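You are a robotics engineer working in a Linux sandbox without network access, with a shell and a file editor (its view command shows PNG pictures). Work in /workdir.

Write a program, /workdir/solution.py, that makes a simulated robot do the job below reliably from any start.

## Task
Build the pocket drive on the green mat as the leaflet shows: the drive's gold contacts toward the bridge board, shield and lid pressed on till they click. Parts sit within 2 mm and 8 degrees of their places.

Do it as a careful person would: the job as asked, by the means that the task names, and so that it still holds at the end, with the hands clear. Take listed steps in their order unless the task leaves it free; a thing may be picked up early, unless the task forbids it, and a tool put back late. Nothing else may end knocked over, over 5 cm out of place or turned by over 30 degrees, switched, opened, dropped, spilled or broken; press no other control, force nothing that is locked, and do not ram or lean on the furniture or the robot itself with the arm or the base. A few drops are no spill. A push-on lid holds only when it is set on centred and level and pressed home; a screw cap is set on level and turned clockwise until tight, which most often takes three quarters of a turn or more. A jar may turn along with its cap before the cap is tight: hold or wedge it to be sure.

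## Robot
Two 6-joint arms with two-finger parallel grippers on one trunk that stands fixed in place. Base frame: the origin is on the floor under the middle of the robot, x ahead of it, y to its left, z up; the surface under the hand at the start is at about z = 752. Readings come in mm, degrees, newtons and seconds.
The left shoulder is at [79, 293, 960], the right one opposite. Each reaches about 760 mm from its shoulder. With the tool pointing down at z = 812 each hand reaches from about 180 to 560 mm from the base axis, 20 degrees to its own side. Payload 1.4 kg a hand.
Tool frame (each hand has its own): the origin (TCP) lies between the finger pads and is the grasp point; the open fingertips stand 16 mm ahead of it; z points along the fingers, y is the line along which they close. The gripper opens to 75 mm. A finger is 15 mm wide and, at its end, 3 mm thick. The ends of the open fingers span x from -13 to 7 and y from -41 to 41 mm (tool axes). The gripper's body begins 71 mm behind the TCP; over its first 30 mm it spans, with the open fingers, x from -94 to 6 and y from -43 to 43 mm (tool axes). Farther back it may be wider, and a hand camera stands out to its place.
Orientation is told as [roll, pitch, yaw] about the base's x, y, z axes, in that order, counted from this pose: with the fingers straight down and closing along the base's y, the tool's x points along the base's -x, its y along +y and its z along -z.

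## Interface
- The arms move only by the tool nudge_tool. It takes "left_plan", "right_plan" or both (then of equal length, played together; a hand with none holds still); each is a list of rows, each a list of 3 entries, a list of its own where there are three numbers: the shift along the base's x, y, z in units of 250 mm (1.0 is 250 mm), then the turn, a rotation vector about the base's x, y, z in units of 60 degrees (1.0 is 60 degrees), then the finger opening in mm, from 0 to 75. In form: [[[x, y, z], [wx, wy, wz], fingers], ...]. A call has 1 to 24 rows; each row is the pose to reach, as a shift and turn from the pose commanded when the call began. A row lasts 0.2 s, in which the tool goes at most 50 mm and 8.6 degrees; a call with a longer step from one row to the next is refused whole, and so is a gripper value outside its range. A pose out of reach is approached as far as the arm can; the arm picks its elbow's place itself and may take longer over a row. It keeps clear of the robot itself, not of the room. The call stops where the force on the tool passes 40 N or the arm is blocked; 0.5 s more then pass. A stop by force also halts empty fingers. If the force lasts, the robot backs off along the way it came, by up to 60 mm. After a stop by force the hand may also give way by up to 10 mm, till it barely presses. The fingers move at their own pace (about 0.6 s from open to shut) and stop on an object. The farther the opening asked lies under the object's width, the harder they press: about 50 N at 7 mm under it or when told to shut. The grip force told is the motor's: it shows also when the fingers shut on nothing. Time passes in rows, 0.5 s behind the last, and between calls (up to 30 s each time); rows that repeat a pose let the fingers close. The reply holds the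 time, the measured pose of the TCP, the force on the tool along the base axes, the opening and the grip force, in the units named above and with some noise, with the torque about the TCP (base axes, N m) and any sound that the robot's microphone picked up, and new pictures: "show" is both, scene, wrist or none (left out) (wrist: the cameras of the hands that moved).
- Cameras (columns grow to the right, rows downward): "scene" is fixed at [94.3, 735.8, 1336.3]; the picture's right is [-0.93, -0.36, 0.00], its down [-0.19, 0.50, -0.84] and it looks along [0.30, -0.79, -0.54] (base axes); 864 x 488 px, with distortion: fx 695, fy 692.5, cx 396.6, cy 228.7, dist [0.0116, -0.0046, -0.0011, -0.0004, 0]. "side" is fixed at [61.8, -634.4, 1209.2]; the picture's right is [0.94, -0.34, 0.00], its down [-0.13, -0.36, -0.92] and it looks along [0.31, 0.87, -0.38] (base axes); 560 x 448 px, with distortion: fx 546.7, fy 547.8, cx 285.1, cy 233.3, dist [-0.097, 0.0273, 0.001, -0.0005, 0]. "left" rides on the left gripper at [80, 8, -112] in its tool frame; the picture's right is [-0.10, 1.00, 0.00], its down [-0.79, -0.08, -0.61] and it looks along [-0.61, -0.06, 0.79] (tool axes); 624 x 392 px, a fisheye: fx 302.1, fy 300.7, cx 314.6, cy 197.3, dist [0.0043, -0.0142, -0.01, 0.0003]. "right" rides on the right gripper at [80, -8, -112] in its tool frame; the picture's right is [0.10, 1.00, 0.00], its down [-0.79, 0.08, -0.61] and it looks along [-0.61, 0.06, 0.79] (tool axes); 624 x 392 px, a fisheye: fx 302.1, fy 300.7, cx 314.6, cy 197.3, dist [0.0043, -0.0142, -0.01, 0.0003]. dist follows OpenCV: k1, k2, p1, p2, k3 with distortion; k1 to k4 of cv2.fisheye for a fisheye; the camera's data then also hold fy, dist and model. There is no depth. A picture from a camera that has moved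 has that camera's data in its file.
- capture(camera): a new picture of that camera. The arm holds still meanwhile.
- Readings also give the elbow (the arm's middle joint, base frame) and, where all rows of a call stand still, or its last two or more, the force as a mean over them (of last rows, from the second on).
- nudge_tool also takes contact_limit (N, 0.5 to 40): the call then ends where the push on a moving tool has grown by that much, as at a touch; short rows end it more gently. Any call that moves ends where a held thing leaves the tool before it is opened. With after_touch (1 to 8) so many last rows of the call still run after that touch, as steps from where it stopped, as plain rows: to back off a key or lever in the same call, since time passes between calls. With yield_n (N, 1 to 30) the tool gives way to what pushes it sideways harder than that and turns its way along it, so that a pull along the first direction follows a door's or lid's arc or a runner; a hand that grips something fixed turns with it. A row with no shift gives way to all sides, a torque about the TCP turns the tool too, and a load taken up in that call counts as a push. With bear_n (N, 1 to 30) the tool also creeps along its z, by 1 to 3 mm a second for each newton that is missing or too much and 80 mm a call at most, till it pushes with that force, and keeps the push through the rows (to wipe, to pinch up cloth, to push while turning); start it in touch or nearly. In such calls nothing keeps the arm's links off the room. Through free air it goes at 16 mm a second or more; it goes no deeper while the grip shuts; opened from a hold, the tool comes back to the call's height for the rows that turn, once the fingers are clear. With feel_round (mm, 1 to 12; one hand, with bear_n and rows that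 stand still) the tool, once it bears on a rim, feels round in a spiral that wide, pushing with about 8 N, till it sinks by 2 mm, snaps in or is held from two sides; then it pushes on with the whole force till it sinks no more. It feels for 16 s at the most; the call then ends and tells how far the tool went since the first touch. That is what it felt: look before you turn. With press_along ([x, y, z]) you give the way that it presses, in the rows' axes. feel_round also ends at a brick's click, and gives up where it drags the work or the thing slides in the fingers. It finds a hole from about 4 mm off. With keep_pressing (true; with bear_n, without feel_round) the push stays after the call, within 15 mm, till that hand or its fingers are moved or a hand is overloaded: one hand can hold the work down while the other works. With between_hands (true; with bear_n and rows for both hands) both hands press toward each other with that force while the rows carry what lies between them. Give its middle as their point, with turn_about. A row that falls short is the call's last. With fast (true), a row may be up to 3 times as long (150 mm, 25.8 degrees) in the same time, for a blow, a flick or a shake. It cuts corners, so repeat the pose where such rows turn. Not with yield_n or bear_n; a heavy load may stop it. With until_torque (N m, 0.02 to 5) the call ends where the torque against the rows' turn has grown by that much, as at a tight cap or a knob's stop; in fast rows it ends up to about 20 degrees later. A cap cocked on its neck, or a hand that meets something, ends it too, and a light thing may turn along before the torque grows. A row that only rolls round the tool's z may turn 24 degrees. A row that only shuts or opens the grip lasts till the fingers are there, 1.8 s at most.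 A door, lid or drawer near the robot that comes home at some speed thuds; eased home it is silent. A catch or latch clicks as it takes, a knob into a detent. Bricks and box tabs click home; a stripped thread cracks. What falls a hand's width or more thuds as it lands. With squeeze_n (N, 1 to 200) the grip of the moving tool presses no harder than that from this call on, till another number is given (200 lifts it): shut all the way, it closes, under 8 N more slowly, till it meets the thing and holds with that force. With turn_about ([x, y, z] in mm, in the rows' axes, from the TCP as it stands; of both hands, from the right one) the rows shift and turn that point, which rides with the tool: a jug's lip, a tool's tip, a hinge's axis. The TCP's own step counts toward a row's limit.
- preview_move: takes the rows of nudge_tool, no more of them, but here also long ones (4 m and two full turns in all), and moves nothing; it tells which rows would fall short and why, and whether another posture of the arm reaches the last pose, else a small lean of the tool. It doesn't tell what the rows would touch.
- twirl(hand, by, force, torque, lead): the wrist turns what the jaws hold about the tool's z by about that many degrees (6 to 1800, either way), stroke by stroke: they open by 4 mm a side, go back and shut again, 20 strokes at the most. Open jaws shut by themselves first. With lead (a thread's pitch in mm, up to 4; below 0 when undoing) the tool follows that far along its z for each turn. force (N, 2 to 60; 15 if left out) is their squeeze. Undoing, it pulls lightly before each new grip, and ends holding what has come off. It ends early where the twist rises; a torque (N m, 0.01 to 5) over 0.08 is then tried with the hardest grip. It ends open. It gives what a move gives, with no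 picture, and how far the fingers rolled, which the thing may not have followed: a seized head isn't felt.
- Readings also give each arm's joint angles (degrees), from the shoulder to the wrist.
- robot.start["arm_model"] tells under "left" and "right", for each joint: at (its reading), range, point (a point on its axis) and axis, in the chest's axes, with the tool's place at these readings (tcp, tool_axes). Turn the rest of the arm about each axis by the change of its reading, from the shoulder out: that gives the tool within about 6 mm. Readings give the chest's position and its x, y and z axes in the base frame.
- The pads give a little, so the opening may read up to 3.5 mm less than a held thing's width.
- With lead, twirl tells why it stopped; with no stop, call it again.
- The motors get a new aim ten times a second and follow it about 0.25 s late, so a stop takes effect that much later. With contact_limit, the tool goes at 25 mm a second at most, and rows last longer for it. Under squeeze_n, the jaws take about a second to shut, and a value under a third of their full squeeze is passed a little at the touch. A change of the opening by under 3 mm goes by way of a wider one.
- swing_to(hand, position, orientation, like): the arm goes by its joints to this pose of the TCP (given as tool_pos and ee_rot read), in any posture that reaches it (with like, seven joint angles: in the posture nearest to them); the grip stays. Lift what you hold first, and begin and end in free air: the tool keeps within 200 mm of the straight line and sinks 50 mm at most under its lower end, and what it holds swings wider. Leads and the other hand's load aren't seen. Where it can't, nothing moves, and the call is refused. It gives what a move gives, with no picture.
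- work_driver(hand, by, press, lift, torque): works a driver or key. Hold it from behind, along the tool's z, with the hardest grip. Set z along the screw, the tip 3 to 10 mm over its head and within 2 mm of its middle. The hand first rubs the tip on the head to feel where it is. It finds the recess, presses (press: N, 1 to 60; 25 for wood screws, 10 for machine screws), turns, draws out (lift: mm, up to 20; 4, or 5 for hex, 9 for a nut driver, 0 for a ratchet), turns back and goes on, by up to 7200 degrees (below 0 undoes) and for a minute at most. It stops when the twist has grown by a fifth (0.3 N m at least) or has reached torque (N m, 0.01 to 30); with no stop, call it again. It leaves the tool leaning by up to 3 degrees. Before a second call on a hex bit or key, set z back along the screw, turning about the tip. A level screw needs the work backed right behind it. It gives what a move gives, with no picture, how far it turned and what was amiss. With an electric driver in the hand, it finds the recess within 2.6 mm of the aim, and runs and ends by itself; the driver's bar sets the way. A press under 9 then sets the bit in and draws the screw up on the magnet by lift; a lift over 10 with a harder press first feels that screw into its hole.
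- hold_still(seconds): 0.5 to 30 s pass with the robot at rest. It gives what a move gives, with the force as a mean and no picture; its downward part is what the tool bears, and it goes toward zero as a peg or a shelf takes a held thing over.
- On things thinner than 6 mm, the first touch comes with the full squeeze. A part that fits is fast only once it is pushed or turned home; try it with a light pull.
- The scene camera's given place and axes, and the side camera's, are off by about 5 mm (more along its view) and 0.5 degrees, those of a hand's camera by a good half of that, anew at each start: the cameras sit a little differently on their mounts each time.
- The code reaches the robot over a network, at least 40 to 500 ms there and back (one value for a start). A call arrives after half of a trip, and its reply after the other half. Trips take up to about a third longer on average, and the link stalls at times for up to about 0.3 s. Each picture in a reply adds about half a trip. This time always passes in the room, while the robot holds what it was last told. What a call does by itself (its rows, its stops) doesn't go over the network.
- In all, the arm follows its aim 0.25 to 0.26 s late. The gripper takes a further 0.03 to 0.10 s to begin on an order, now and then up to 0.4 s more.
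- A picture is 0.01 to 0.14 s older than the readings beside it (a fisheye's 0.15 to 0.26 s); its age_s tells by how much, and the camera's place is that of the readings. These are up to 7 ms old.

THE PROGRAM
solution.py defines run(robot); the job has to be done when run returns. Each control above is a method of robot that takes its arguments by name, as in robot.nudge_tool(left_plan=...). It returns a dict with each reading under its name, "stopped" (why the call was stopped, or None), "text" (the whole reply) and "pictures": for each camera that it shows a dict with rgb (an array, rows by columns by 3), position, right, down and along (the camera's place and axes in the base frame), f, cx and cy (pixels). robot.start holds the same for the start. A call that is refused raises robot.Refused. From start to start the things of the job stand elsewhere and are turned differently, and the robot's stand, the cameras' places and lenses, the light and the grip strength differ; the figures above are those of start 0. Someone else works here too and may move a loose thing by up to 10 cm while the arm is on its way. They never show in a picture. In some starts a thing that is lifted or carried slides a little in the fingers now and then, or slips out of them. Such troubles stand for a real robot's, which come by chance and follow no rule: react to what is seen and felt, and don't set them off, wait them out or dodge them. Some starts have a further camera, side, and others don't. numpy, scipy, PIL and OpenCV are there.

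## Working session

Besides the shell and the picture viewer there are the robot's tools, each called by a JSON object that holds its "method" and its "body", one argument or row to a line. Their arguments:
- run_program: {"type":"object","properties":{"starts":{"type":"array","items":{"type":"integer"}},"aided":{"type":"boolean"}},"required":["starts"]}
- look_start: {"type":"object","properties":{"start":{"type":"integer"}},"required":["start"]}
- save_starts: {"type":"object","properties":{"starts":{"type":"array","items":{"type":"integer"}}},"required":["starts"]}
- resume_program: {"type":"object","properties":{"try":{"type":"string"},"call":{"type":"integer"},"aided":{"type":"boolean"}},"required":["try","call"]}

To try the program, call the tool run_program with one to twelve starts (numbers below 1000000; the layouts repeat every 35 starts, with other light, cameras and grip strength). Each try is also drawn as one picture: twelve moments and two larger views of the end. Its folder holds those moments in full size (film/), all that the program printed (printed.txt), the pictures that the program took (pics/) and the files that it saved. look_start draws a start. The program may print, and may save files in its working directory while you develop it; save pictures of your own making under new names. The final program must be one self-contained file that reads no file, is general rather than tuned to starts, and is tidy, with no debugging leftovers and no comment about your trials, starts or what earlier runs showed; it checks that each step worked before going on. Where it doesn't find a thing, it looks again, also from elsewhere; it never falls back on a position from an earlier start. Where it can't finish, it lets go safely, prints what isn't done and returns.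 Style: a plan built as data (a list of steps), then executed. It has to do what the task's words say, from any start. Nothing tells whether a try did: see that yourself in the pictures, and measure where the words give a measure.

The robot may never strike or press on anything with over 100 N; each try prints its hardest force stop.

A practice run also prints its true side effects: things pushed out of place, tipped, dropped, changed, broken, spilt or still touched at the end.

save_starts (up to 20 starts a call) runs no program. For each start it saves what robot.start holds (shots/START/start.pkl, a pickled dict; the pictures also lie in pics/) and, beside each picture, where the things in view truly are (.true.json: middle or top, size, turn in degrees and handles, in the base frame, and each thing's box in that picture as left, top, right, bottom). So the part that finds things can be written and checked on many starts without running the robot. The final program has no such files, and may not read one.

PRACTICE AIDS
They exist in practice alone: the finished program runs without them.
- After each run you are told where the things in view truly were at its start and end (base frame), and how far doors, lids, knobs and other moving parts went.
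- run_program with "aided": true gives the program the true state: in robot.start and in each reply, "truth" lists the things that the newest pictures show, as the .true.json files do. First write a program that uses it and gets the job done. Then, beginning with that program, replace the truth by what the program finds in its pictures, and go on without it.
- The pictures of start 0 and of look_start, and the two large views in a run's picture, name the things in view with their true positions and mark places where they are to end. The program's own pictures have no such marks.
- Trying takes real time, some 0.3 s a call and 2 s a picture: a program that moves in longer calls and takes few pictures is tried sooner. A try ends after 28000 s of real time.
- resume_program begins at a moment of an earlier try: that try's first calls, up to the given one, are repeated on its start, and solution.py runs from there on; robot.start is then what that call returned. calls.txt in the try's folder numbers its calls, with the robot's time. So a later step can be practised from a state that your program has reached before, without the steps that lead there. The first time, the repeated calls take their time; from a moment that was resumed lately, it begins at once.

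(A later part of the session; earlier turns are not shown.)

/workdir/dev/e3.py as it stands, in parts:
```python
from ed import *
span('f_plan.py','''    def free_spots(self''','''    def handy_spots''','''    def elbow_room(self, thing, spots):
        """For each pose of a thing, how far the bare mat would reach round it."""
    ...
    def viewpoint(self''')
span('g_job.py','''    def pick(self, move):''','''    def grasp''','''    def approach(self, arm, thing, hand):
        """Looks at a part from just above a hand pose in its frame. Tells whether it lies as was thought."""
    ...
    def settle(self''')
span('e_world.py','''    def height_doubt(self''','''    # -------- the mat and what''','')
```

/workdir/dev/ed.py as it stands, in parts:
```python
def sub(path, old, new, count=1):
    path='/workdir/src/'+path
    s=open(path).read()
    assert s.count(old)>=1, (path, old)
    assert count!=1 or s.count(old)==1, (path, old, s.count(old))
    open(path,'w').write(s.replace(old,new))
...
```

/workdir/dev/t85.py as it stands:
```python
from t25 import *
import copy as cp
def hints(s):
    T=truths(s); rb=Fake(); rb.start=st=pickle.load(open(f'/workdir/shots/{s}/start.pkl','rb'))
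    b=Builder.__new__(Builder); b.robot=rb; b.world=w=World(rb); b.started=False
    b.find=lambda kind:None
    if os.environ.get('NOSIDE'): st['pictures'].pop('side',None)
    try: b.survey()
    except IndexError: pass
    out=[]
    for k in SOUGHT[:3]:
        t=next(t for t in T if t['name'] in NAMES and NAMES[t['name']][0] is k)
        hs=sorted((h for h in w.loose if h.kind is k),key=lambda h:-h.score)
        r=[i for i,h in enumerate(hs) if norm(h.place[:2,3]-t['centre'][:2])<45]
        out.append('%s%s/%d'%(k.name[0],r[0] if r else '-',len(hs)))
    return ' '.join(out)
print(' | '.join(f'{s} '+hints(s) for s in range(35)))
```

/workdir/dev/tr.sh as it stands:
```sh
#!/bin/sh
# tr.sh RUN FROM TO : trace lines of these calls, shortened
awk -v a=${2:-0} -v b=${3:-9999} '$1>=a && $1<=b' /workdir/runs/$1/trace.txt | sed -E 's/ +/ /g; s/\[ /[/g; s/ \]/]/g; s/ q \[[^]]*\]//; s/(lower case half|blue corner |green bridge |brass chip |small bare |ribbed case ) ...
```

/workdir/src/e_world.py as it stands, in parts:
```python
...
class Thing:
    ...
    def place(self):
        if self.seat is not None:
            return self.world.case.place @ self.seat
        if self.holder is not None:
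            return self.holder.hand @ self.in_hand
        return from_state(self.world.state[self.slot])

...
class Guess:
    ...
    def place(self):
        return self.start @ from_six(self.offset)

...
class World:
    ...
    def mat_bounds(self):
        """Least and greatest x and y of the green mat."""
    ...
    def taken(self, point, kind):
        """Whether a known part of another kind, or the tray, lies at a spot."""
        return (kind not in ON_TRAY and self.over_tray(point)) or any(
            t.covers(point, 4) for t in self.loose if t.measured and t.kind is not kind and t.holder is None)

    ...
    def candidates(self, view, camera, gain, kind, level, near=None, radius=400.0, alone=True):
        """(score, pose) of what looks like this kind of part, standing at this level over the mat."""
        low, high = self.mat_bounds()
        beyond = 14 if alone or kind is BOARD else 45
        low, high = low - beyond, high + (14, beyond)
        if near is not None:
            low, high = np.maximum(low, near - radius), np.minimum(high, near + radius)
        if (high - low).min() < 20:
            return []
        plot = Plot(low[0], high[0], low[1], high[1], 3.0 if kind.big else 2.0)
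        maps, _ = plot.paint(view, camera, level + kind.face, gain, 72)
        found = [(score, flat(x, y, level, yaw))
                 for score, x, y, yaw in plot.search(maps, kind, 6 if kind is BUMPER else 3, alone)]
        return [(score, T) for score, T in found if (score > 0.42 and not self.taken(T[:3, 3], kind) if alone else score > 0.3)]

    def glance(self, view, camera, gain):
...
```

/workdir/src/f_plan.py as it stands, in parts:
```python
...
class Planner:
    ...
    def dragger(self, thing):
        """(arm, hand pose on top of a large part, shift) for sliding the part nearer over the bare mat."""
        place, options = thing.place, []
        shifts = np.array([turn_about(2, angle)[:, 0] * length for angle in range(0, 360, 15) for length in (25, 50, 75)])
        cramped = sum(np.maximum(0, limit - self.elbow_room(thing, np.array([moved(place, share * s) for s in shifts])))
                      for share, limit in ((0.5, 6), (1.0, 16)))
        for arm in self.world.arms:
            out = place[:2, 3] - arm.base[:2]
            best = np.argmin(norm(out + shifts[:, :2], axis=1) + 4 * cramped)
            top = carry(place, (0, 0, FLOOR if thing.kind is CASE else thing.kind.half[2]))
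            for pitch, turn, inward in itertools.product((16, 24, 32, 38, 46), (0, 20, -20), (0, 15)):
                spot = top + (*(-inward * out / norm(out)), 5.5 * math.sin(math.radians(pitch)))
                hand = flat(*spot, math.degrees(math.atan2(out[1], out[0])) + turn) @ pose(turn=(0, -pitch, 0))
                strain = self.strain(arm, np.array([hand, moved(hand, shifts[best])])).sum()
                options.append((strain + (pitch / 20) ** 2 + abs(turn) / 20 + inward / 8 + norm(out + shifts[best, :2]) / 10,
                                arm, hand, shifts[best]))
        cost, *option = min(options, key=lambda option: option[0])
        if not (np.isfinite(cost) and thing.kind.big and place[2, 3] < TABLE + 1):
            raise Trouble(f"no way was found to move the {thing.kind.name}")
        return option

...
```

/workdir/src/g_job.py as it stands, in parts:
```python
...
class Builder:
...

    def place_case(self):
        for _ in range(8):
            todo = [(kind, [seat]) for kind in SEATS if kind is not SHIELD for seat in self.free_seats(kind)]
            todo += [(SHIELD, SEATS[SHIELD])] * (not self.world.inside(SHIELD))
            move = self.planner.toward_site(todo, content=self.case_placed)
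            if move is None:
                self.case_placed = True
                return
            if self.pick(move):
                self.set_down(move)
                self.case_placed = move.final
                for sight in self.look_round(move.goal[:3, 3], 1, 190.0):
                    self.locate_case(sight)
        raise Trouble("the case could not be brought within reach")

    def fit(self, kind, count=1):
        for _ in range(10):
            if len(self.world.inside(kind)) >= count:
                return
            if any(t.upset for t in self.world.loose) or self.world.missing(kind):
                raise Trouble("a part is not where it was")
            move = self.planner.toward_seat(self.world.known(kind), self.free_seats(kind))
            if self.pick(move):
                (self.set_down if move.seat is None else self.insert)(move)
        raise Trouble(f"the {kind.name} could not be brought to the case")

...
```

{"method": "run_program", "body": {
  "starts": [43,47,46,62],
  "aided": true
}}

```text
start 43: the program ran to its end; ended at 111 s after 35 calls; force stops 0; side effects: none; picture: runs/027_start43/film.png
truly, at the start (base frame, mm): lower case half middle [381.0, 95.0, 758.0], turned -93.0 degrees; blue corner bumper middle [517.0, -119.0, 758.0], turned -127.0 degrees; blue corner bumper middle [485.0, -42.0, 758.0], turned -162.0 degrees; blue corner bumper middle [503.0, -194.0, 758.0], turned 21.0 degrees; blue corner bumper middle [384.0, -29.0, 758.0], turned -141.0 degrees; green bridge board middle [519.0, 70.0, 770.0], turned -101.0 degrees; small bare drive middle [587.0, 57.0, 770.0], turned -101.0 degrees; brass chip shield middle [470.0, 81.0, 769.0], turned -101.0 degrees; ribbed case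 lid middle [601.0, -88.0, 758.0], turned -70.0 degrees; head stack middle [425.0, 273.0, 773.0], turned -90.0 degrees; donor board middle [415.0, -385.0, 770.0], turned -90.0 degrees; board rest middle [415.0, -385.0, 759.0], turned -90.0 degrees; parts board middle [538.0, 67.0, 761.0], turned -101.0 degrees; parts board middle [425.0, 320.0, 764.0], turned -90.0 degrees; blue magnet yoke middle [425.0, 336.0, 769.0], turned -90.0 degrees; silver magnet yoke middle [425.0, 378.0, 771.0], turned -90.0 degrees
truly, at the end (base frame, mm): lower case half middle [372.0, 104.0, 758.0], turned -94.0 degrees; blue corner bumper middle [517.0, -119.0, 758.0], turned -127.0 degrees; blue corner bumper middle [485.0, -42.0, 758.0], turned -162.0 degrees; blue corner bumper middle [503.0, -194.0, 758.0], turned 21.0 degrees; blue corner bumper middle [384.0, -29.0, 758.0], turned -141.0 degrees; green bridge board middle [519.0, 70.0, 770.0], turned -101.0 degrees; small bare drive middle [587.0, 57.0, 770.0], turned -101.0 degrees; brass chip shield middle [470.0, 81.0, 769.0], turned -101.0 degrees; ribbed case lid middle [594.0, -136.0, 758.0], turned -69.0 degrees; donor board middle [415.0, -385.0, 770.0], turned -90.0 degrees; silver magnet yoke middle [425.0, 378.0, 771.0], turned -90.0 degrees; blue magnet yoke middle [425.0, 336.0, 769.0], turned -90.0 degrees; board rest middle [415.0, -385.0, 759.0], turned -90.0 degrees; parts board middle [425.0, 320.0, 764.0], turned -90.0 degrees; head stack middle [425.0, 273.0, 773.0], turned -90.0 degrees; brass thumb screw middle [390.0, -530.0, 773.0], turned -90.0 degrees

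start 47: the program ran to its end; ended at 306 s after 60 calls; force stops 0; side effects: none; picture: runs/027_start47/film.png
truly, at the start (base frame, mm): lower case half middle [423.0, -46.0, 758.0], turned -150.0 degrees; blue corner bumper middle [341.0, 287.0, 758.0], turned 69.0 degrees; blue corner bumper middle [391.0, 312.0, 758.0], turned 163.0 degrees; blue corner bumper middle [342.0, 171.0, 758.0], turned -42.0 degrees; blue corner bumper middle [626.0, 45.0, 758.0], turned -4.0 degrees; green bridge board middle [468.0, 198.0, 770.0], turned -79.0 degrees; small bare drive middle [537.0, 212.0, 770.0], turned -79.0 degrees; brass chip shield middle [419.0, 190.0, 769.0], turned -79.0 degrees; ribbed case lid middle [625.0, -63.0, 758.0], turned -129.0 degrees; donor board middle [415.0, -235.0, 770.0], turned -90.0 degrees; board rest middle [415.0, -235.0, 759.0], turned -90.0 degrees; parts board middle [487.0, 203.0, 761.0], turned -79.0 degrees; head stack middle [425.0, 423.0, 773.0], turned -90.0 degrees; brass thumb screw middle [390.0, -380.0, 773.0], turned -90.0 degrees; screw rest middle [390.0, -380.0, 759.0], turned -90.0 degrees; parts board middle [425.0, 470.0, 764.0], turned -90.0 degrees
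truly, at the end (base frame, mm): lower case half middle [342.0, -107.0, 758.0], turned 132.0 degrees; blue corner bumper middle [341.0, 287.0, 758.0], turned 69.0 degrees; blue corner bumper middle [391.0, 312.0, 758.0], turned 163.0 degrees; blue corner bumper middle [342.0, 171.0, 758.0], turned -42.0 degrees; blue corner bumper middle [626.0, 45.0, 758.0], turned -4.0 degrees; green bridge board middle [468.0, 198.0, 770.0], turned -79.0 degrees; small bare drive middle [537.0, 212.0, 770.0], turned -79.0 degrees; brass chip shield middle [419.0, 190.0, 769.0], turned -79.0 degrees; ribbed case lid middle [567.0, -64.0, 758.0], turned -130.0 degrees; brass thumb screw middle [390.0, -380.0, 773.0], turned -90.0 degrees; screw rest middle [390.0, -380.0, 759.0], turned -90.0 degrees; head stack middle [425.0, 423.0, 773.0], turned -90.0 degrees; blue magnet yoke middle [425.0, 486.0, 769.0], turned -90.0 degrees; parts board middle [425.0, 470.0, 764.0], turned -90.0 degrees; donor board middle [415.0, -235.0, 770.0], turned -90.0 degrees; silver magnet yoke middle [425.0, 528.0, 771.0], turned -90.0 degrees

start 46: the program ran to its end; ended at 159 s after 41 calls; force stops 0; side effects: none; picture: runs/027_start46/film.png
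truly, at the start (base frame, mm): lower case half middle [591.0, 109.0, 758.0], turned 96.0 degrees; blue corner bumper middle [445.0, 81.0, 758.0], turned -73.0 degrees; blue corner bumper middle [367.0, 46.0, 758.0], turned -5.0 degrees; blue corner bumper middle [441.0, -47.0, 758.0], turned 15.0 degrees; blue corner bumper middle [409.0, 111.0, 758.0], turned -27.0 degrees; green bridge board middle [436.0, 256.0, 770.0], turned -96.0 degrees; small bare drive middle [505.0, 250.0, 770.0], turned -96.0 degrees; brass chip shield middle [386.0, 262.0, 769.0], turned -96.0 degrees; ribbed case lid middle [568.0, -46.0, 758.0], turned -51.0 degrees; parts board middle [456.0, 255.0, 761.0], turned -96.0 degrees; head stack middle [375.0, 423.0, 773.0], turned -90.0 degrees; donor board middle [365.0, -235.0, 770.0], turned -90.0 degrees; board rest middle [365.0, -235.0, 759.0], turned -90.0 degrees; parts board middle [375.0, 470.0, 764.0], turned -90.0 degrees; blue magnet yoke middle [375.0, 486.0, 769.0], turned -90.0 degrees; silver magnet yoke middle [375.0, 528.0, 771.0], turned -90.0 degrees
truly, at the end (base frame, mm): lower case half middle [536.0, 111.0, 758.0], turned 91.0 degrees; blue corner bumper middle [445.0, 81.0, 758.0], turned -73.0 degrees; blue corner bumper middle [367.0, 46.0, 758.0], turned -5.0 degrees; blue corner bumper middle [441.0, -47.0, 758.0], turned 15.0 degrees; blue corner bumper middle [409.0, 111.0, 758.0], turned -27.0 degrees; green bridge board middle [436.0, 256.0, 770.0], turned -96.0 degrees; small bare drive middle [505.0, 250.0, 770.0], turned -96.0 degrees; brass chip shield middle [386.0, 262.0, 769.0], turned -96.0 degrees; ribbed case lid middle [527.0, -24.0, 758.0], turned -50.0 degrees; brass thumb screw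 middle [340.0, -380.0, 773.0], turned -90.0 degrees; head stack middle [375.0, 423.0, 773.0], turned -90.0 degrees; screw rest middle [340.0, -380.0, 759.0], turned -90.0 degrees; blue magnet yoke middle [375.0, 486.0, 769.0], turned -90.0 degrees; parts board middle [375.0, 470.0, 764.0], turned -90.0 degrees; donor board middle [365.0, -235.0, 770.0], turned -90.0 degrees; silver magnet yoke middle [375.0, 528.0, 771.0], turned -90.0 degrees

start 62: the program ran to its end; ended at 101 s after 35 calls; force stops 0; side effects: none; picture: runs/027_start62/film.png
truly, at the start (base frame, mm): lower case half middle [396.0, 23.0, 758.0], turned 78.0 degrees; blue corner bumper middle [540.0, -246.0, 758.0], turned 148.0 degrees; blue corner bumper middle [557.0, -207.0, 758.0], turned -124.0 degrees; blue corner bumper middle [513.0, -118.0, 758.0], turned 117.0 degrees; blue corner bumper middle [457.0, -146.0, 758.0], turned -115.0 degrees; green bridge board middle [558.0, -2.0, 770.0], turned -61.0 degrees; small bare drive middle [619.0, 33.0, 770.0], turned -61.0 degrees; brass chip shield middle [514.0, -25.0, 769.0], turned -61.0 degrees; ribbed case lid middle [466.0, -245.0, 758.0], turned 105.0 degrees; white air filter middle [400.0, 450.0, 760.0], turned -100.0 degrees; silver magnet yoke middle [425.0, 328.0, 771.0], turned -90.0 degrees; blue magnet yoke middle [425.0, 286.0, 769.0], turned -90.0 degrees; parts board middle [425.0, 270.0, 764.0], turned -90.0 degrees; head stack middle [425.0, 223.0, 773.0], turned -90.0 degrees; donor board middle [415.0, -435.0, 770.0], turned -90.0 degrees; board rest middle [415.0, -435.0, 759.0], turned -90.0 degrees
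truly, at the end (base frame, mm): lower case half middle [381.0, 42.0, 758.0], turned 79.0 degrees; blue corner bumper middle [540.0, -246.0, 758.0], turned 148.0 degrees; blue corner bumper middle [557.0, -207.0, 758.0], turned -124.0 degrees; blue corner bumper middle [513.0, -118.0, 758.0], turned 117.0 degrees; blue corner bumper middle [457.0, -146.0, 758.0], turned -115.0 degrees; green bridge board middle [558.0, -2.0, 770.0], turned -61.0 degrees; small bare drive middle [619.0, 33.0, 770.0], turned -61.0 degrees; brass chip shield middle [514.0, -25.0, 769.0], turned -61.0 degrees; ribbed case lid middle [403.0, -262.0, 758.0], turned 104.0 degrees; white air filter middle [400.0, 450.0, 760.0], turned -100.0 degrees; donor board middle [415.0, -435.0, 770.0], turned -90.0 degrees; silver magnet yoke middle [425.0, 328.0, 771.0], turned -90.0 degrees; board rest middle [415.0, -435.0, 759.0], turned -90.0 degrees; blue magnet yoke middle [425.0, 286.0, 769.0], turned -90.0 degrees; parts board middle [425.0, 270.0, 764.0], turned -90.0 degrees; head stack middle [425.0, 223.0, 773.0], turned -90.0 degrees
```

```bash
cd /workdir; for s in 43 47 46 62; do echo == $s; grep -E "drag|TROUBLE|found (dr|br|ch)" runs/027_start$s/trace.txt | sed -E 's/ +/ /g; s/\[ /[/g' | cut -c1-130; done; n=$(grep -m1 " drag " runs/027_start43/trace.txt | cut -d' ' -f1); W=120 dev/tr.sh 027_start43 $n $((n+7))
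```

```text
== 43
11 found drive True False [583.95 59.13 765.93 -0. -0. -100.8 ]
11 found bridge board True False [515.19 72.25 765.93 -0. -0. -100.8 ]
11 found chip shield True False [466.08 81.62 765.92 -0. -0. -100.8 ]
11 drag right [599.85 -87.47 766.71 11.72 -29.78 21.49] [-12.94 -48.3 0. ]
16 dragged [599.85 -87.47 751.99 -0. -0. -69.29] [601.82 -119.18 751.98 -0. -0. -68.32]
16 drag right [601.82 -119.18 766.02 7.6 -22.77 18.45] [-37.5 -64.95 0. ]
21 dragged [601.82 -119.18 751.98 -0. -0. -68.32] [592.75 -138.79 751.96 -0.01 -0. -68.67]
21 drag left [379.38 92.41 755.84 -8.72 -13.42 -33.02] [-21.65 12.5 0. ]
28 dragged [379.38 92.41 752.02 -0. 0. -92.93] [370.14 94.36 752.03 -0. 0. -92.93]
28 drag left [370.14 94.36 755.85 -8.84 -13.33 -33.55] [-12.5 21.65 0. ]
33 dragged [370.14 94.36 752.03 -0. 0. -92.93] [370.93 103.53 752.05 -0. 0. -93.45]
== 47
26 found drive True False [532.75 211.08 766.1 0.01 -0. -79.79]
26 found bridge board True False [463.86 198.67 766.1 0.01 -0. -79.79]
26 found chip shield True False [414.65 189.81 766.1 0.01 -0. -79.79]
26 drag right [627.44 -61.65 767.17 14.72 -35.03 22.78] [-75. 0. 0.]
33 dragged [627.44 -61.65 751.99 -0. 0. -129.88] [600.13 -66.43 751.99 -0. 0. -131.9 ]
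33 drag right [600.13 -66.43 766.71 12.7 -29.37 23.39] [-75. 0. 0.]
39 dragged [600.13 -66.43 751.99 -0. 0. -131.9 ] [566.92 -62.62 752. -0. 0. -130.69]
39 drag right [422.84 -44.67 755.82 9.21 -13.08 35.13] [-43.3 -25. 0. ]
45 TROUBLE the case did not come along
46 found drive True False [531.65 209.9 766.1 0.01 -0. -79.97]
46 found bridge board True False [462.72 197.71 766.09 0.01 -0. -79.97]
46 found chip shield True False [413.48 189. 766.09 0.01 -0. -79.97]
52 drag right [385.13 -86.13 755.82 8.79 -13.37 33.34] [-64.95 -37.5 0. ]
58 dragged [385.13 -86.13 752. 0. 0. 138.81] [341.17 -105.39 751.99 0. -0. 131.1 ]
== 46
17 found drive True False [504.47 250.81 765.98 -0.02 -0.01 -96.03]
17 found bridge board True False [434.85 258.17 765.97 -0.02 -0.01 -96.03]
17 found chip shield True False [385.13 263.42 765.97 -0.02 -0.01 -96.03]
17 drag right [566.19 -45.33 766.71 14.38 -28.59 26.71] [-43.3 -25. 0. ]
22 dragged [566.19 -45.32 751.99 0. -0. -50.37] [555.16 -47.01 751.98 -0. -0. -50.88]
22 drag right [555.16 -47.01 766.01 10.92 -21.37 27.06] [-64.95 -37.5 0. ]
27 dragged [555.16 -47.01 751.98 -0. -0. -50.88] [552.8 -49.29 751.97 0. -0. -50.59]
27 drag right [552.8 -49.29 766.01 10.88 -21.39 26.96] [-43.3 25. 0. ]
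32 dragged [552.8 -49.29 751.97 0. -0. -50.59] [525.97 -24.1 751.97 -0. -0. -49.95]
32 drag left [589.55 109.13 756.56 -8.14 -22.58 -19.82] [-75. 0. 0.]
39 dragged [589.55 109.13 752.02 0. 0. 96.3 ] [532.35 110.76 752.08 0. 0.01 91.62]
== 62
11 found drive True False [614.49 38.3 766.05 0.01 -0.01 -60.04]
11 found bridge board True False [553.85 3.34 766.04 0.01 -0.01 -60.04]
11 found chip shield True False [510.53 -21.63 766.03 0.01 -0.01 -60.04]
11 drag right [468.54 -243.77 765.31 2.18 -15.85 7.84] [-72.44 -19.41 0. ]
16 dragged [468.54 -243.77 751.99 0. 0. 105.63] [458.64 -248.73 751.99 0. -0. 104.11]
16 drag right [458.64 -248.73 765.31 2.04 -15.87 7.33] [-75. 0. 0.]
21 dragged [458.64 -248.73 751.99 0. -0. 104.11] [412.76 -246.66 752.01 -0. -0. 104.57]
21 drag right [412.76 -246.66 765.32 2.39 -15.82 8.6 ] [-43.3 -25. 0. ]
26 dragged [412.76 -246.66 752.01 -0. -0. 104.57] [401.3 -264.27 752. -0. -0. 103.46]
26 drag left [391.57 24.81 755.82 -10.22 -12.31 -39.69] [-25. 43.3 0. ]
33 dragged [391.57 24.81 752. -0. 0. 78.06] [378.17 44.07 752. -0. 0. 79.09]
11 . r 57.80 [497. -162.5 793.3 44.9] miss [-0.2 -0.4 -1.1] F [0.8 -0.1 -0.1] w 75.00 0.00 PIC 
11 tips right [-0.92 -1.51 -0.85 -0.01 -0.02 0.3] 0.24
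11 identify bumper [504. -192.] (0.30 1.00 True)
11 update bumper [-0. 0. -0.42 -0.26 -0.29 -0.] 0.11 0.30 1.00
11 found case True False [378.74 94.28 752.02 -0. 0. -92.85]
11 found lid True False [599.85 -87.47 751.99 -0. -0. -69.29]
11 found drive True False [583.95 59.13 765.93 -0. -0. -100.8]
11 found bumper True False [382.69 -29.33 752. 0. 0. -139.91]
11 found bumper True False [516.95 -119.07 752. 0. -0. -126.24]
11 found bumper True False [483.21 -41.13 752. 0. -0. -161.26]
11 found bumper True False [503.84 -193.39 752. -0. -0. 21.3]
11 found bridge board True False [515.19 72.25 765.93 -0. -0. -100.8]
11 found chip shield True False [466.08 81.62 765.92 -0. -0. -100.8]
11 drag right [599.85 -87.47 766.71 11.72 -29.78 21.49] [-12.94 -48.3 0.]
12 . r 62.70 [589. -91. 785.8 21.8] miss [0.3 -0.1 0.8] F [-0.1 0. 0.9] w 75.00 0.10 PIC 
12 tips right [-1.03 -1.59 -0.37 -0.21 0.02 0.1] 0.43
12 update drive [2.34 1.31 1.69 -0.21 -0.3 0.03] 2.90 0.35 1.00
12 update lid [0.55 0.48 -0.46 -0.14 -0.4 0.07] 3.79 0.28 0.95
12 pick lid [599.64 -87.3 751.97 -0. -0. -69.14] moved 0.27 0.15
12 truth lid 601,-88 y-70 t0 z0
13 . r 64.80 [588.2 -90.1 784.8 21.6] miss [0.6 0.1 0.5] F [-2.4 -0.9 0.2] w 0.10 35.70 
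14 . r 66.70 [598.4 -87.7 767.2 21.5] miss [-0.9 -0.9 4.2] F [-4.2 -1.8 4.5] w 0.10 36.50 
15 . r 68.80 [593.5 -126. 767.9 21.2] miss [7.3 8.8 4.6] F [3.2 3.3 2.4] w 0.10 36.30 
16 . r 70.00 [585.2 -134.3 785.3 21.4] miss [-0.9 0.3 -4.] F [0.2 0.3 -1.7] w 74.80 0.10 PIC 
16 truth lid 602,-117 y-69 t0 z0
16 update lid [-10.23 20.71 1.28 0.04 -0.53 0.82] 6.10 0.25 0.95
16 dragged [599.85 -87.47 751.99 -0. -0. -69.29] [601.82 -119.18 751.98 -0. -0. -68.32]
16 drag right [601.82 -119.18 766.02 7.6 -22.77 18.45] [-37.5 -64.95 0.]
17 . r 73.50 [592. -120.3 787.3 18.6] miss [-1. 1.3 1.8] F [-0.3 1.5 0.8] w 74.80 0.00 PIC 
17 update drive [2.91 -0.37 2.08 0.01 -0.11 0.] 2.55 0.34 1.00
17 update lid [-2. 0.18 -0.66 0.1 -0.22 0.13] 3.95 0.27 0.93
17 pick lid [601.22 -117.59 751.96 -0. -0.01 -68.14] moved 1.71 0.18
17 truth lid 602,-117 y-69 t0 z0
18 . r 75.20 [592.3 -120.8 786. 18.4] miss [-1. 1. 0.3] F [-3.3 -1.7 0.5] w 0.00 39.80 
```

```bash
cd /workdir; grep -E "^[0-9]* move .*(lid|case)|TROUBLE.*(lid|case)" runs/02[0-6]_*/trace.txt | sed -E 's/ +/ /g; s/runs.//; s/.trace.txt//; s/\[ /[/g' | grep -v "^02[45]" | awk '$(NF-1)>15 || /TROUBLE/' | cut -c1-130 | uniq -f1 | head -30; awk '$1<=26' runs/027_start47/trace.txt | grep -E "identify|update|^[0-9]+ +\. .*PIC" | sed -E 's/ +/ /g; s/miss.*//' | cut -c1-90 | head -70
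```

```text
020_start2:200 TROUBLE the case is not where it was
020_start4:19 move left case [14. -0. 4.41 49.61 -0. 173.03] [414. -2. 752. 0. 0. 150.] 25.83 False
020_start5:18 move left case [28. -0. 3.02 25.05 -0. 178.25] [360. -56. 752. -0. -0. -150.] 17.92 False
021_start17:10 move right case [-54.1 0. 5.14 -18.82 -18.82 -88.56] [396. 8. 752. 0. 0. 180.] 39.04 False
021_start8:345 move left lid [-40. -0.38 7.36 6.26 -37.96 -2.16] [414. -54. 752. -0. -0. -120.] 48.03 False
021_start9:14 move left case [-14. 0. 3.74 0. -24. 0. ] [442. 38. 752. -0. -0. -120.] 25.57 False
022_start12:255 move right lid [14. -0. 6.91 49.61 -0. 173.03] [504. 80. 752. 0. 0. 180.] 22.02 False
022_start16:13 move right case [0. 0. 1.5 0. 0. 180. ] [340. 92. 752. 0. 0. -60.] 19.72 False
022_start21:5 move left case [54.1 0. 5.14 -18.82 -18.82 -88.56] [374. 18. 752. 0. 0. 60.] 40.81 False
026_start43:196 TROUBLE no way was found to move the lid 
026_start45:16 move right case [-28. 0. 3.74 0. -24. 0. ] [484. -248. 752. 0. 0. 0.] 32.16 False
026_start47:26 move left case [0. 0. 1.5 0. 0. 0. ] [418. 40. 752. 0. 0. 60.] 17.33 False
026_start51:13 move right case [0. 0. 2.27 -12.56 0. 179.56] [344. 78. 752. 0. 0. 150.] 21.56 False
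026_start52:18 move right case [-54.1 0. 5.14 -18.82 -18.82 -88.56] [388. 0. 752. 0. 0. 180.] 39.43 False
026_start56:6 move left case [54.1 0. 5.14 -18.82 -18.82 -88.56] [392. 44. 752. 0. 0. -30.] 40.18 False
026_start60:18 move right case [0. 0. 1.5 0. 0. 0. ] [420. 32. 752. 0. 0. -60.] 16.79 False
2 . r 7.30 [408.4 -38.3 857.2 30. ] 
2 identify case [425. -35.] (0.23 1.00 True)
2 update case [ 0. 0. 4.49 -1.28 0.02 -0. ] 0.82 0.23 1.00
2 identify lid [333. 128.] (0.63 1.00 False)
3 . r 12.40 [401.6 -42.7 843.4 30.2] 
3 update case [-0.18 -0.85 0.56 -0.32 0.11 -0.04] 1.28 0.23 1.00
4 . r 17.70 [402.1 -18.4 810. 120.1] 
4 update case [-4.21 -2.22 -0.84 -0. 0.78 0.1 ] 2.31 0.18 1.00
4 identify lid [285. -49.] (0.51 0.71 False)
4 identify drive [ 345. -134.] (0.54 0.79 True)
5 . r 25.70 [337.2 -30.9 809.8 30.1] 
5 identify lid [320. 16.] (0.66 1.00 False)
5 identify lid [332. 55.] (0.89 0.87 True)
6 . r 35.10 [ 368.6 -154.2 822.6 -60.1] 
8 . r 43.30 [310.8 108.4 808.9 119.8] 
8 identify lid [330. 164.] (0.67 0.76 False)
8 identify lid [287. 35.] (0.88 0.44 False)
8 identify lid [338. 200.] (0.59 0.81 False)
8 identify lid [452. 176.] (0.82 0.91 False)
9 . r 55.00 [304.3 56.2 809.2 30.3] 
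9 update case [-6.79 -4.14 -1.29 -0.74 0.23 0.11] 5.37 0.15 0.84
9 identify lid [323. 11.] (0.83 0.95 False)
9 identify lid [323. 101.] (0.86 0.96 False)
9 identify lid [323. 140.] (0.85 0.87 False)
12 . l 74.20 [327.7 210.3 859.8 -15.2] 
12 identify lid [323. 110.] (0.38 0.56 True)
12 update lid [ -0. -0. 73.64 -5.43 -14.36 0. ] 266.68 0.38 0.56
12 identify drive [405. 323.] (0.80 1.00 False)
12 identify lid [324. 80.] (0.57 0.82 False)
12 identify lid [324. 119.] (0.40 0.56 True)
12 update lid [ -0. -0. 62.52 -4.32 -14.83 0. ] 213.32 0.40 0.56
12 identify lid [462. 194.] (0.61 0.90 False)
13 . l 87.10 [291.6 366.7 873. 15. ] 
13 identify drive [311. 326.] (0.50 0.99 False)
13 identify drive [362. 323.] (0.63 0.93 False)
13 identify drive [392. 323.] (0.64 0.83 True)
13 identify drive [290. 350.] (0.62 1.00 True)
13 identify drive [311. 326.] (0.50 0.99 False)
14 . l 102.70 [304.3 314.8 873.6 -74.9] 
14 identify drive [426. 338.] (0.57 1.00 True)
14 identify drive [456. 338.] (0.61 1.00 True)
14 identify drive [302. 353.] (0.90 0.90 False)
14 identify drive [344. 341.] (0.72 0.62 False)
14 identify drive [425. 338.] (0.58 1.00 False)
14 identify drive [390. 341.] (0.80 1.00 True)
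14 identify drive [345. 341.] (0.81 1.00 True)
15 . l 121.70 [344.3 292. 859.4 14.9] 
16 . l 127.50 [401.3 330.4 873.1 -75. ] 
16 identify drive [423. 341.] (0.66 0.66 False)
16 identify drive [453. 341.] (0.62 0.98 False)
16 identify drive [327. 344.] (0.63 0.64 False)
16 identify drive [582. 338.] (0.79 1.00 True)
16 identify drive [630. 338.] (0.65 1.00 True)
17 . l 140.60 [329.8 170.3 859.3 14.9] 
17 identify drive [287. 368.] (0.65 1.00 False)
17 identify lid [323. 281.] (0.49 0.81 False)
17 identify lid [320. 53.] (0.92 0.84 False)
17 identify lid [332. 308.] (0.50 0.82 False)
17 identify lid [465. 188.] (0.58 1.00 False)
19 . l 156.30 [ 413.5 -38.4 859.3 -149.7] 
19 update case [-4.27 -4.76 5.29 -1.37 -0.38 -1.56] 1.99 0.26 1.00
19 identify lid [ 354. -100.] (0.54 0.99 False)
19 identify lid [351. -61.] (0.55 0.92 True)
19 identify lid [ 336. -136.] (0.52 0.79 False)
19 identify drive [ 329. -122.] (0.60 0.90 True)
20 . l 167.50 [316.9 20.1 858.8 -45.3] 
20 identify lid [329. -40.] (0.50 1.00 False)
20 identify lid [329. -79.] (0.39 1.00 False)
21 . l 176.80 [432.7 342.3 873.3 44.9] 
21 identify drive [534. 203.] (0.21 1.00 True)
```

```bash
cd /workdir/dev; cat > e4.py <<'EOF'
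from ed import *
sub('e_world.py','''        return [(score, T) for score, T in found if (score > 0.42 and not self.taken(T[:3, 3], kind) if alone else score > 0.3)]
''','''        if not alone:
            return [(score, T) for score, T in found if score > 0.3]
        found = [(score - max(0.0, self.overhang(kind, T) - 15) / 50, T) for score, T in found]
        return [(score, T) for score, T in found if score > 0.42 and not self.taken(T[:3, 3], kind)]

    def overhang(self, kind, place):
        """How far a part would stand out over the mat's edge."""
        (low, high), extent = self.mat_bounds(), np.abs(place[:2, :2]) @ kind.half[:2]
        return (np.maximum(low - place[:2, 3], place[:2, 3] - high) + extent).max()
''')
sub('f_plan.py','''(0, 20, -20), (0, 15)):''','''(0, 20, -20), (-20, 0, 15)):''')
sub('f_plan.py','''inward / 8 +''','''inward / 4 +''')
sub('g_job.py','''    def fit(self, kind, count=1):
        for _ in range(10):''','''    def fit(self, kind, count=1):
        for _ in range(14):''')
sub('g_job.py','''    def place_case(self):
        for _ in range(8):''','''    def place_case(self):
        for _ in range(12):''')
EOF
python e4.py; NOSIDE=1 python t85.py
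```

```text
0 c0/3 l0/3 d0/4 | 1 c0/4 l0/5 d0/5 | 2 c0/5 l0/3 d0/7 | 3 c0/5 l0/5 d0/5 | 4 c0/3 l0/5 d0/4 | 5 c0/7 l0/7 d0/6 | 6 c0/6 l0/3 d0/4 | 7 c0/3 l0/4 d0/5 | 8 c0/2 l0/5 d0/6 | 9 c0/3 l0/6 d0/6 | 10 c0/3 l0/4 d0/5 | 11 c0/6 l-/5 d0/5 | 12 c0/3 l0/3 d0/6 | 13 c0/6 l0/5 d0/5 | 14 c0/5 l0/5 d0/6 | 15 c0/5 l0/4 d0/4 | 16 c0/3 l0/6 d0/4 | 17 c0/5 l0/4 d0/3 | 18 c0/3 l0/5 d0/6 | 19 c0/2 l0/4 d0/4 | 20 c0/3 l0/2 d0/4 | 21 c0/2 l0/5 d0/8 | 22 c0/4 l0/4 d0/4 | 23 c0/5 l0/7 d0/5 | 24 c0/4 l0/3 d0/4 | 25 c0/6 l1/5 d0/6 | 26 c0/3 l1/4 d0/4 | 27 c0/5 l0/6 d0/7 | 28 c0/4 l0/4 d0/5 | 29 c0/6 l0/4 d0/5 | 30 c0/3 l0/5 d0/3 | 31 c0/4 l0/6 d1/3 | 32 c0/3 l0/3 d0/5 | 33 c0/4 l0/6 d0/5 | 34 c0/6 l0/4 d0/3
```

```bash
cd /workdir && cp -r src src_v5 && ./build.sh && wc -l solution.py src/*.py && cat build.sh && ls runs | tail -30
```

```text
2601 solution.py
  2601 solution.py
    77 src/a_geom.py
    55 src/a_trace.py
   332 src/b_vision.py
   280 src/c_parts.py
   320 src/d_arm.py
   570 src/e_world.py
   340 src/f_plan.py
   627 src/g_job.py
  5202 total
#!/bin/sh
cd /workdir && cat src/[a-z]_*.py > solution.py && python -c "import ast;ast.parse(open('solution.py').read())" && wc -l solution.py
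021_start19
021_start8
021_start9
022_start12
022_start16
022_start19
022_start21
022_start25
022_start6
023_start25
024_start0
024_start14
024_start2
024_start24
025_start0
025_start14
025_start2
025_start24
026_start43
026_start45
026_start47
026_start51
026_start52
026_start56
026_start60
026_start62
027_start43
027_start46
027_start47
027_start62
```

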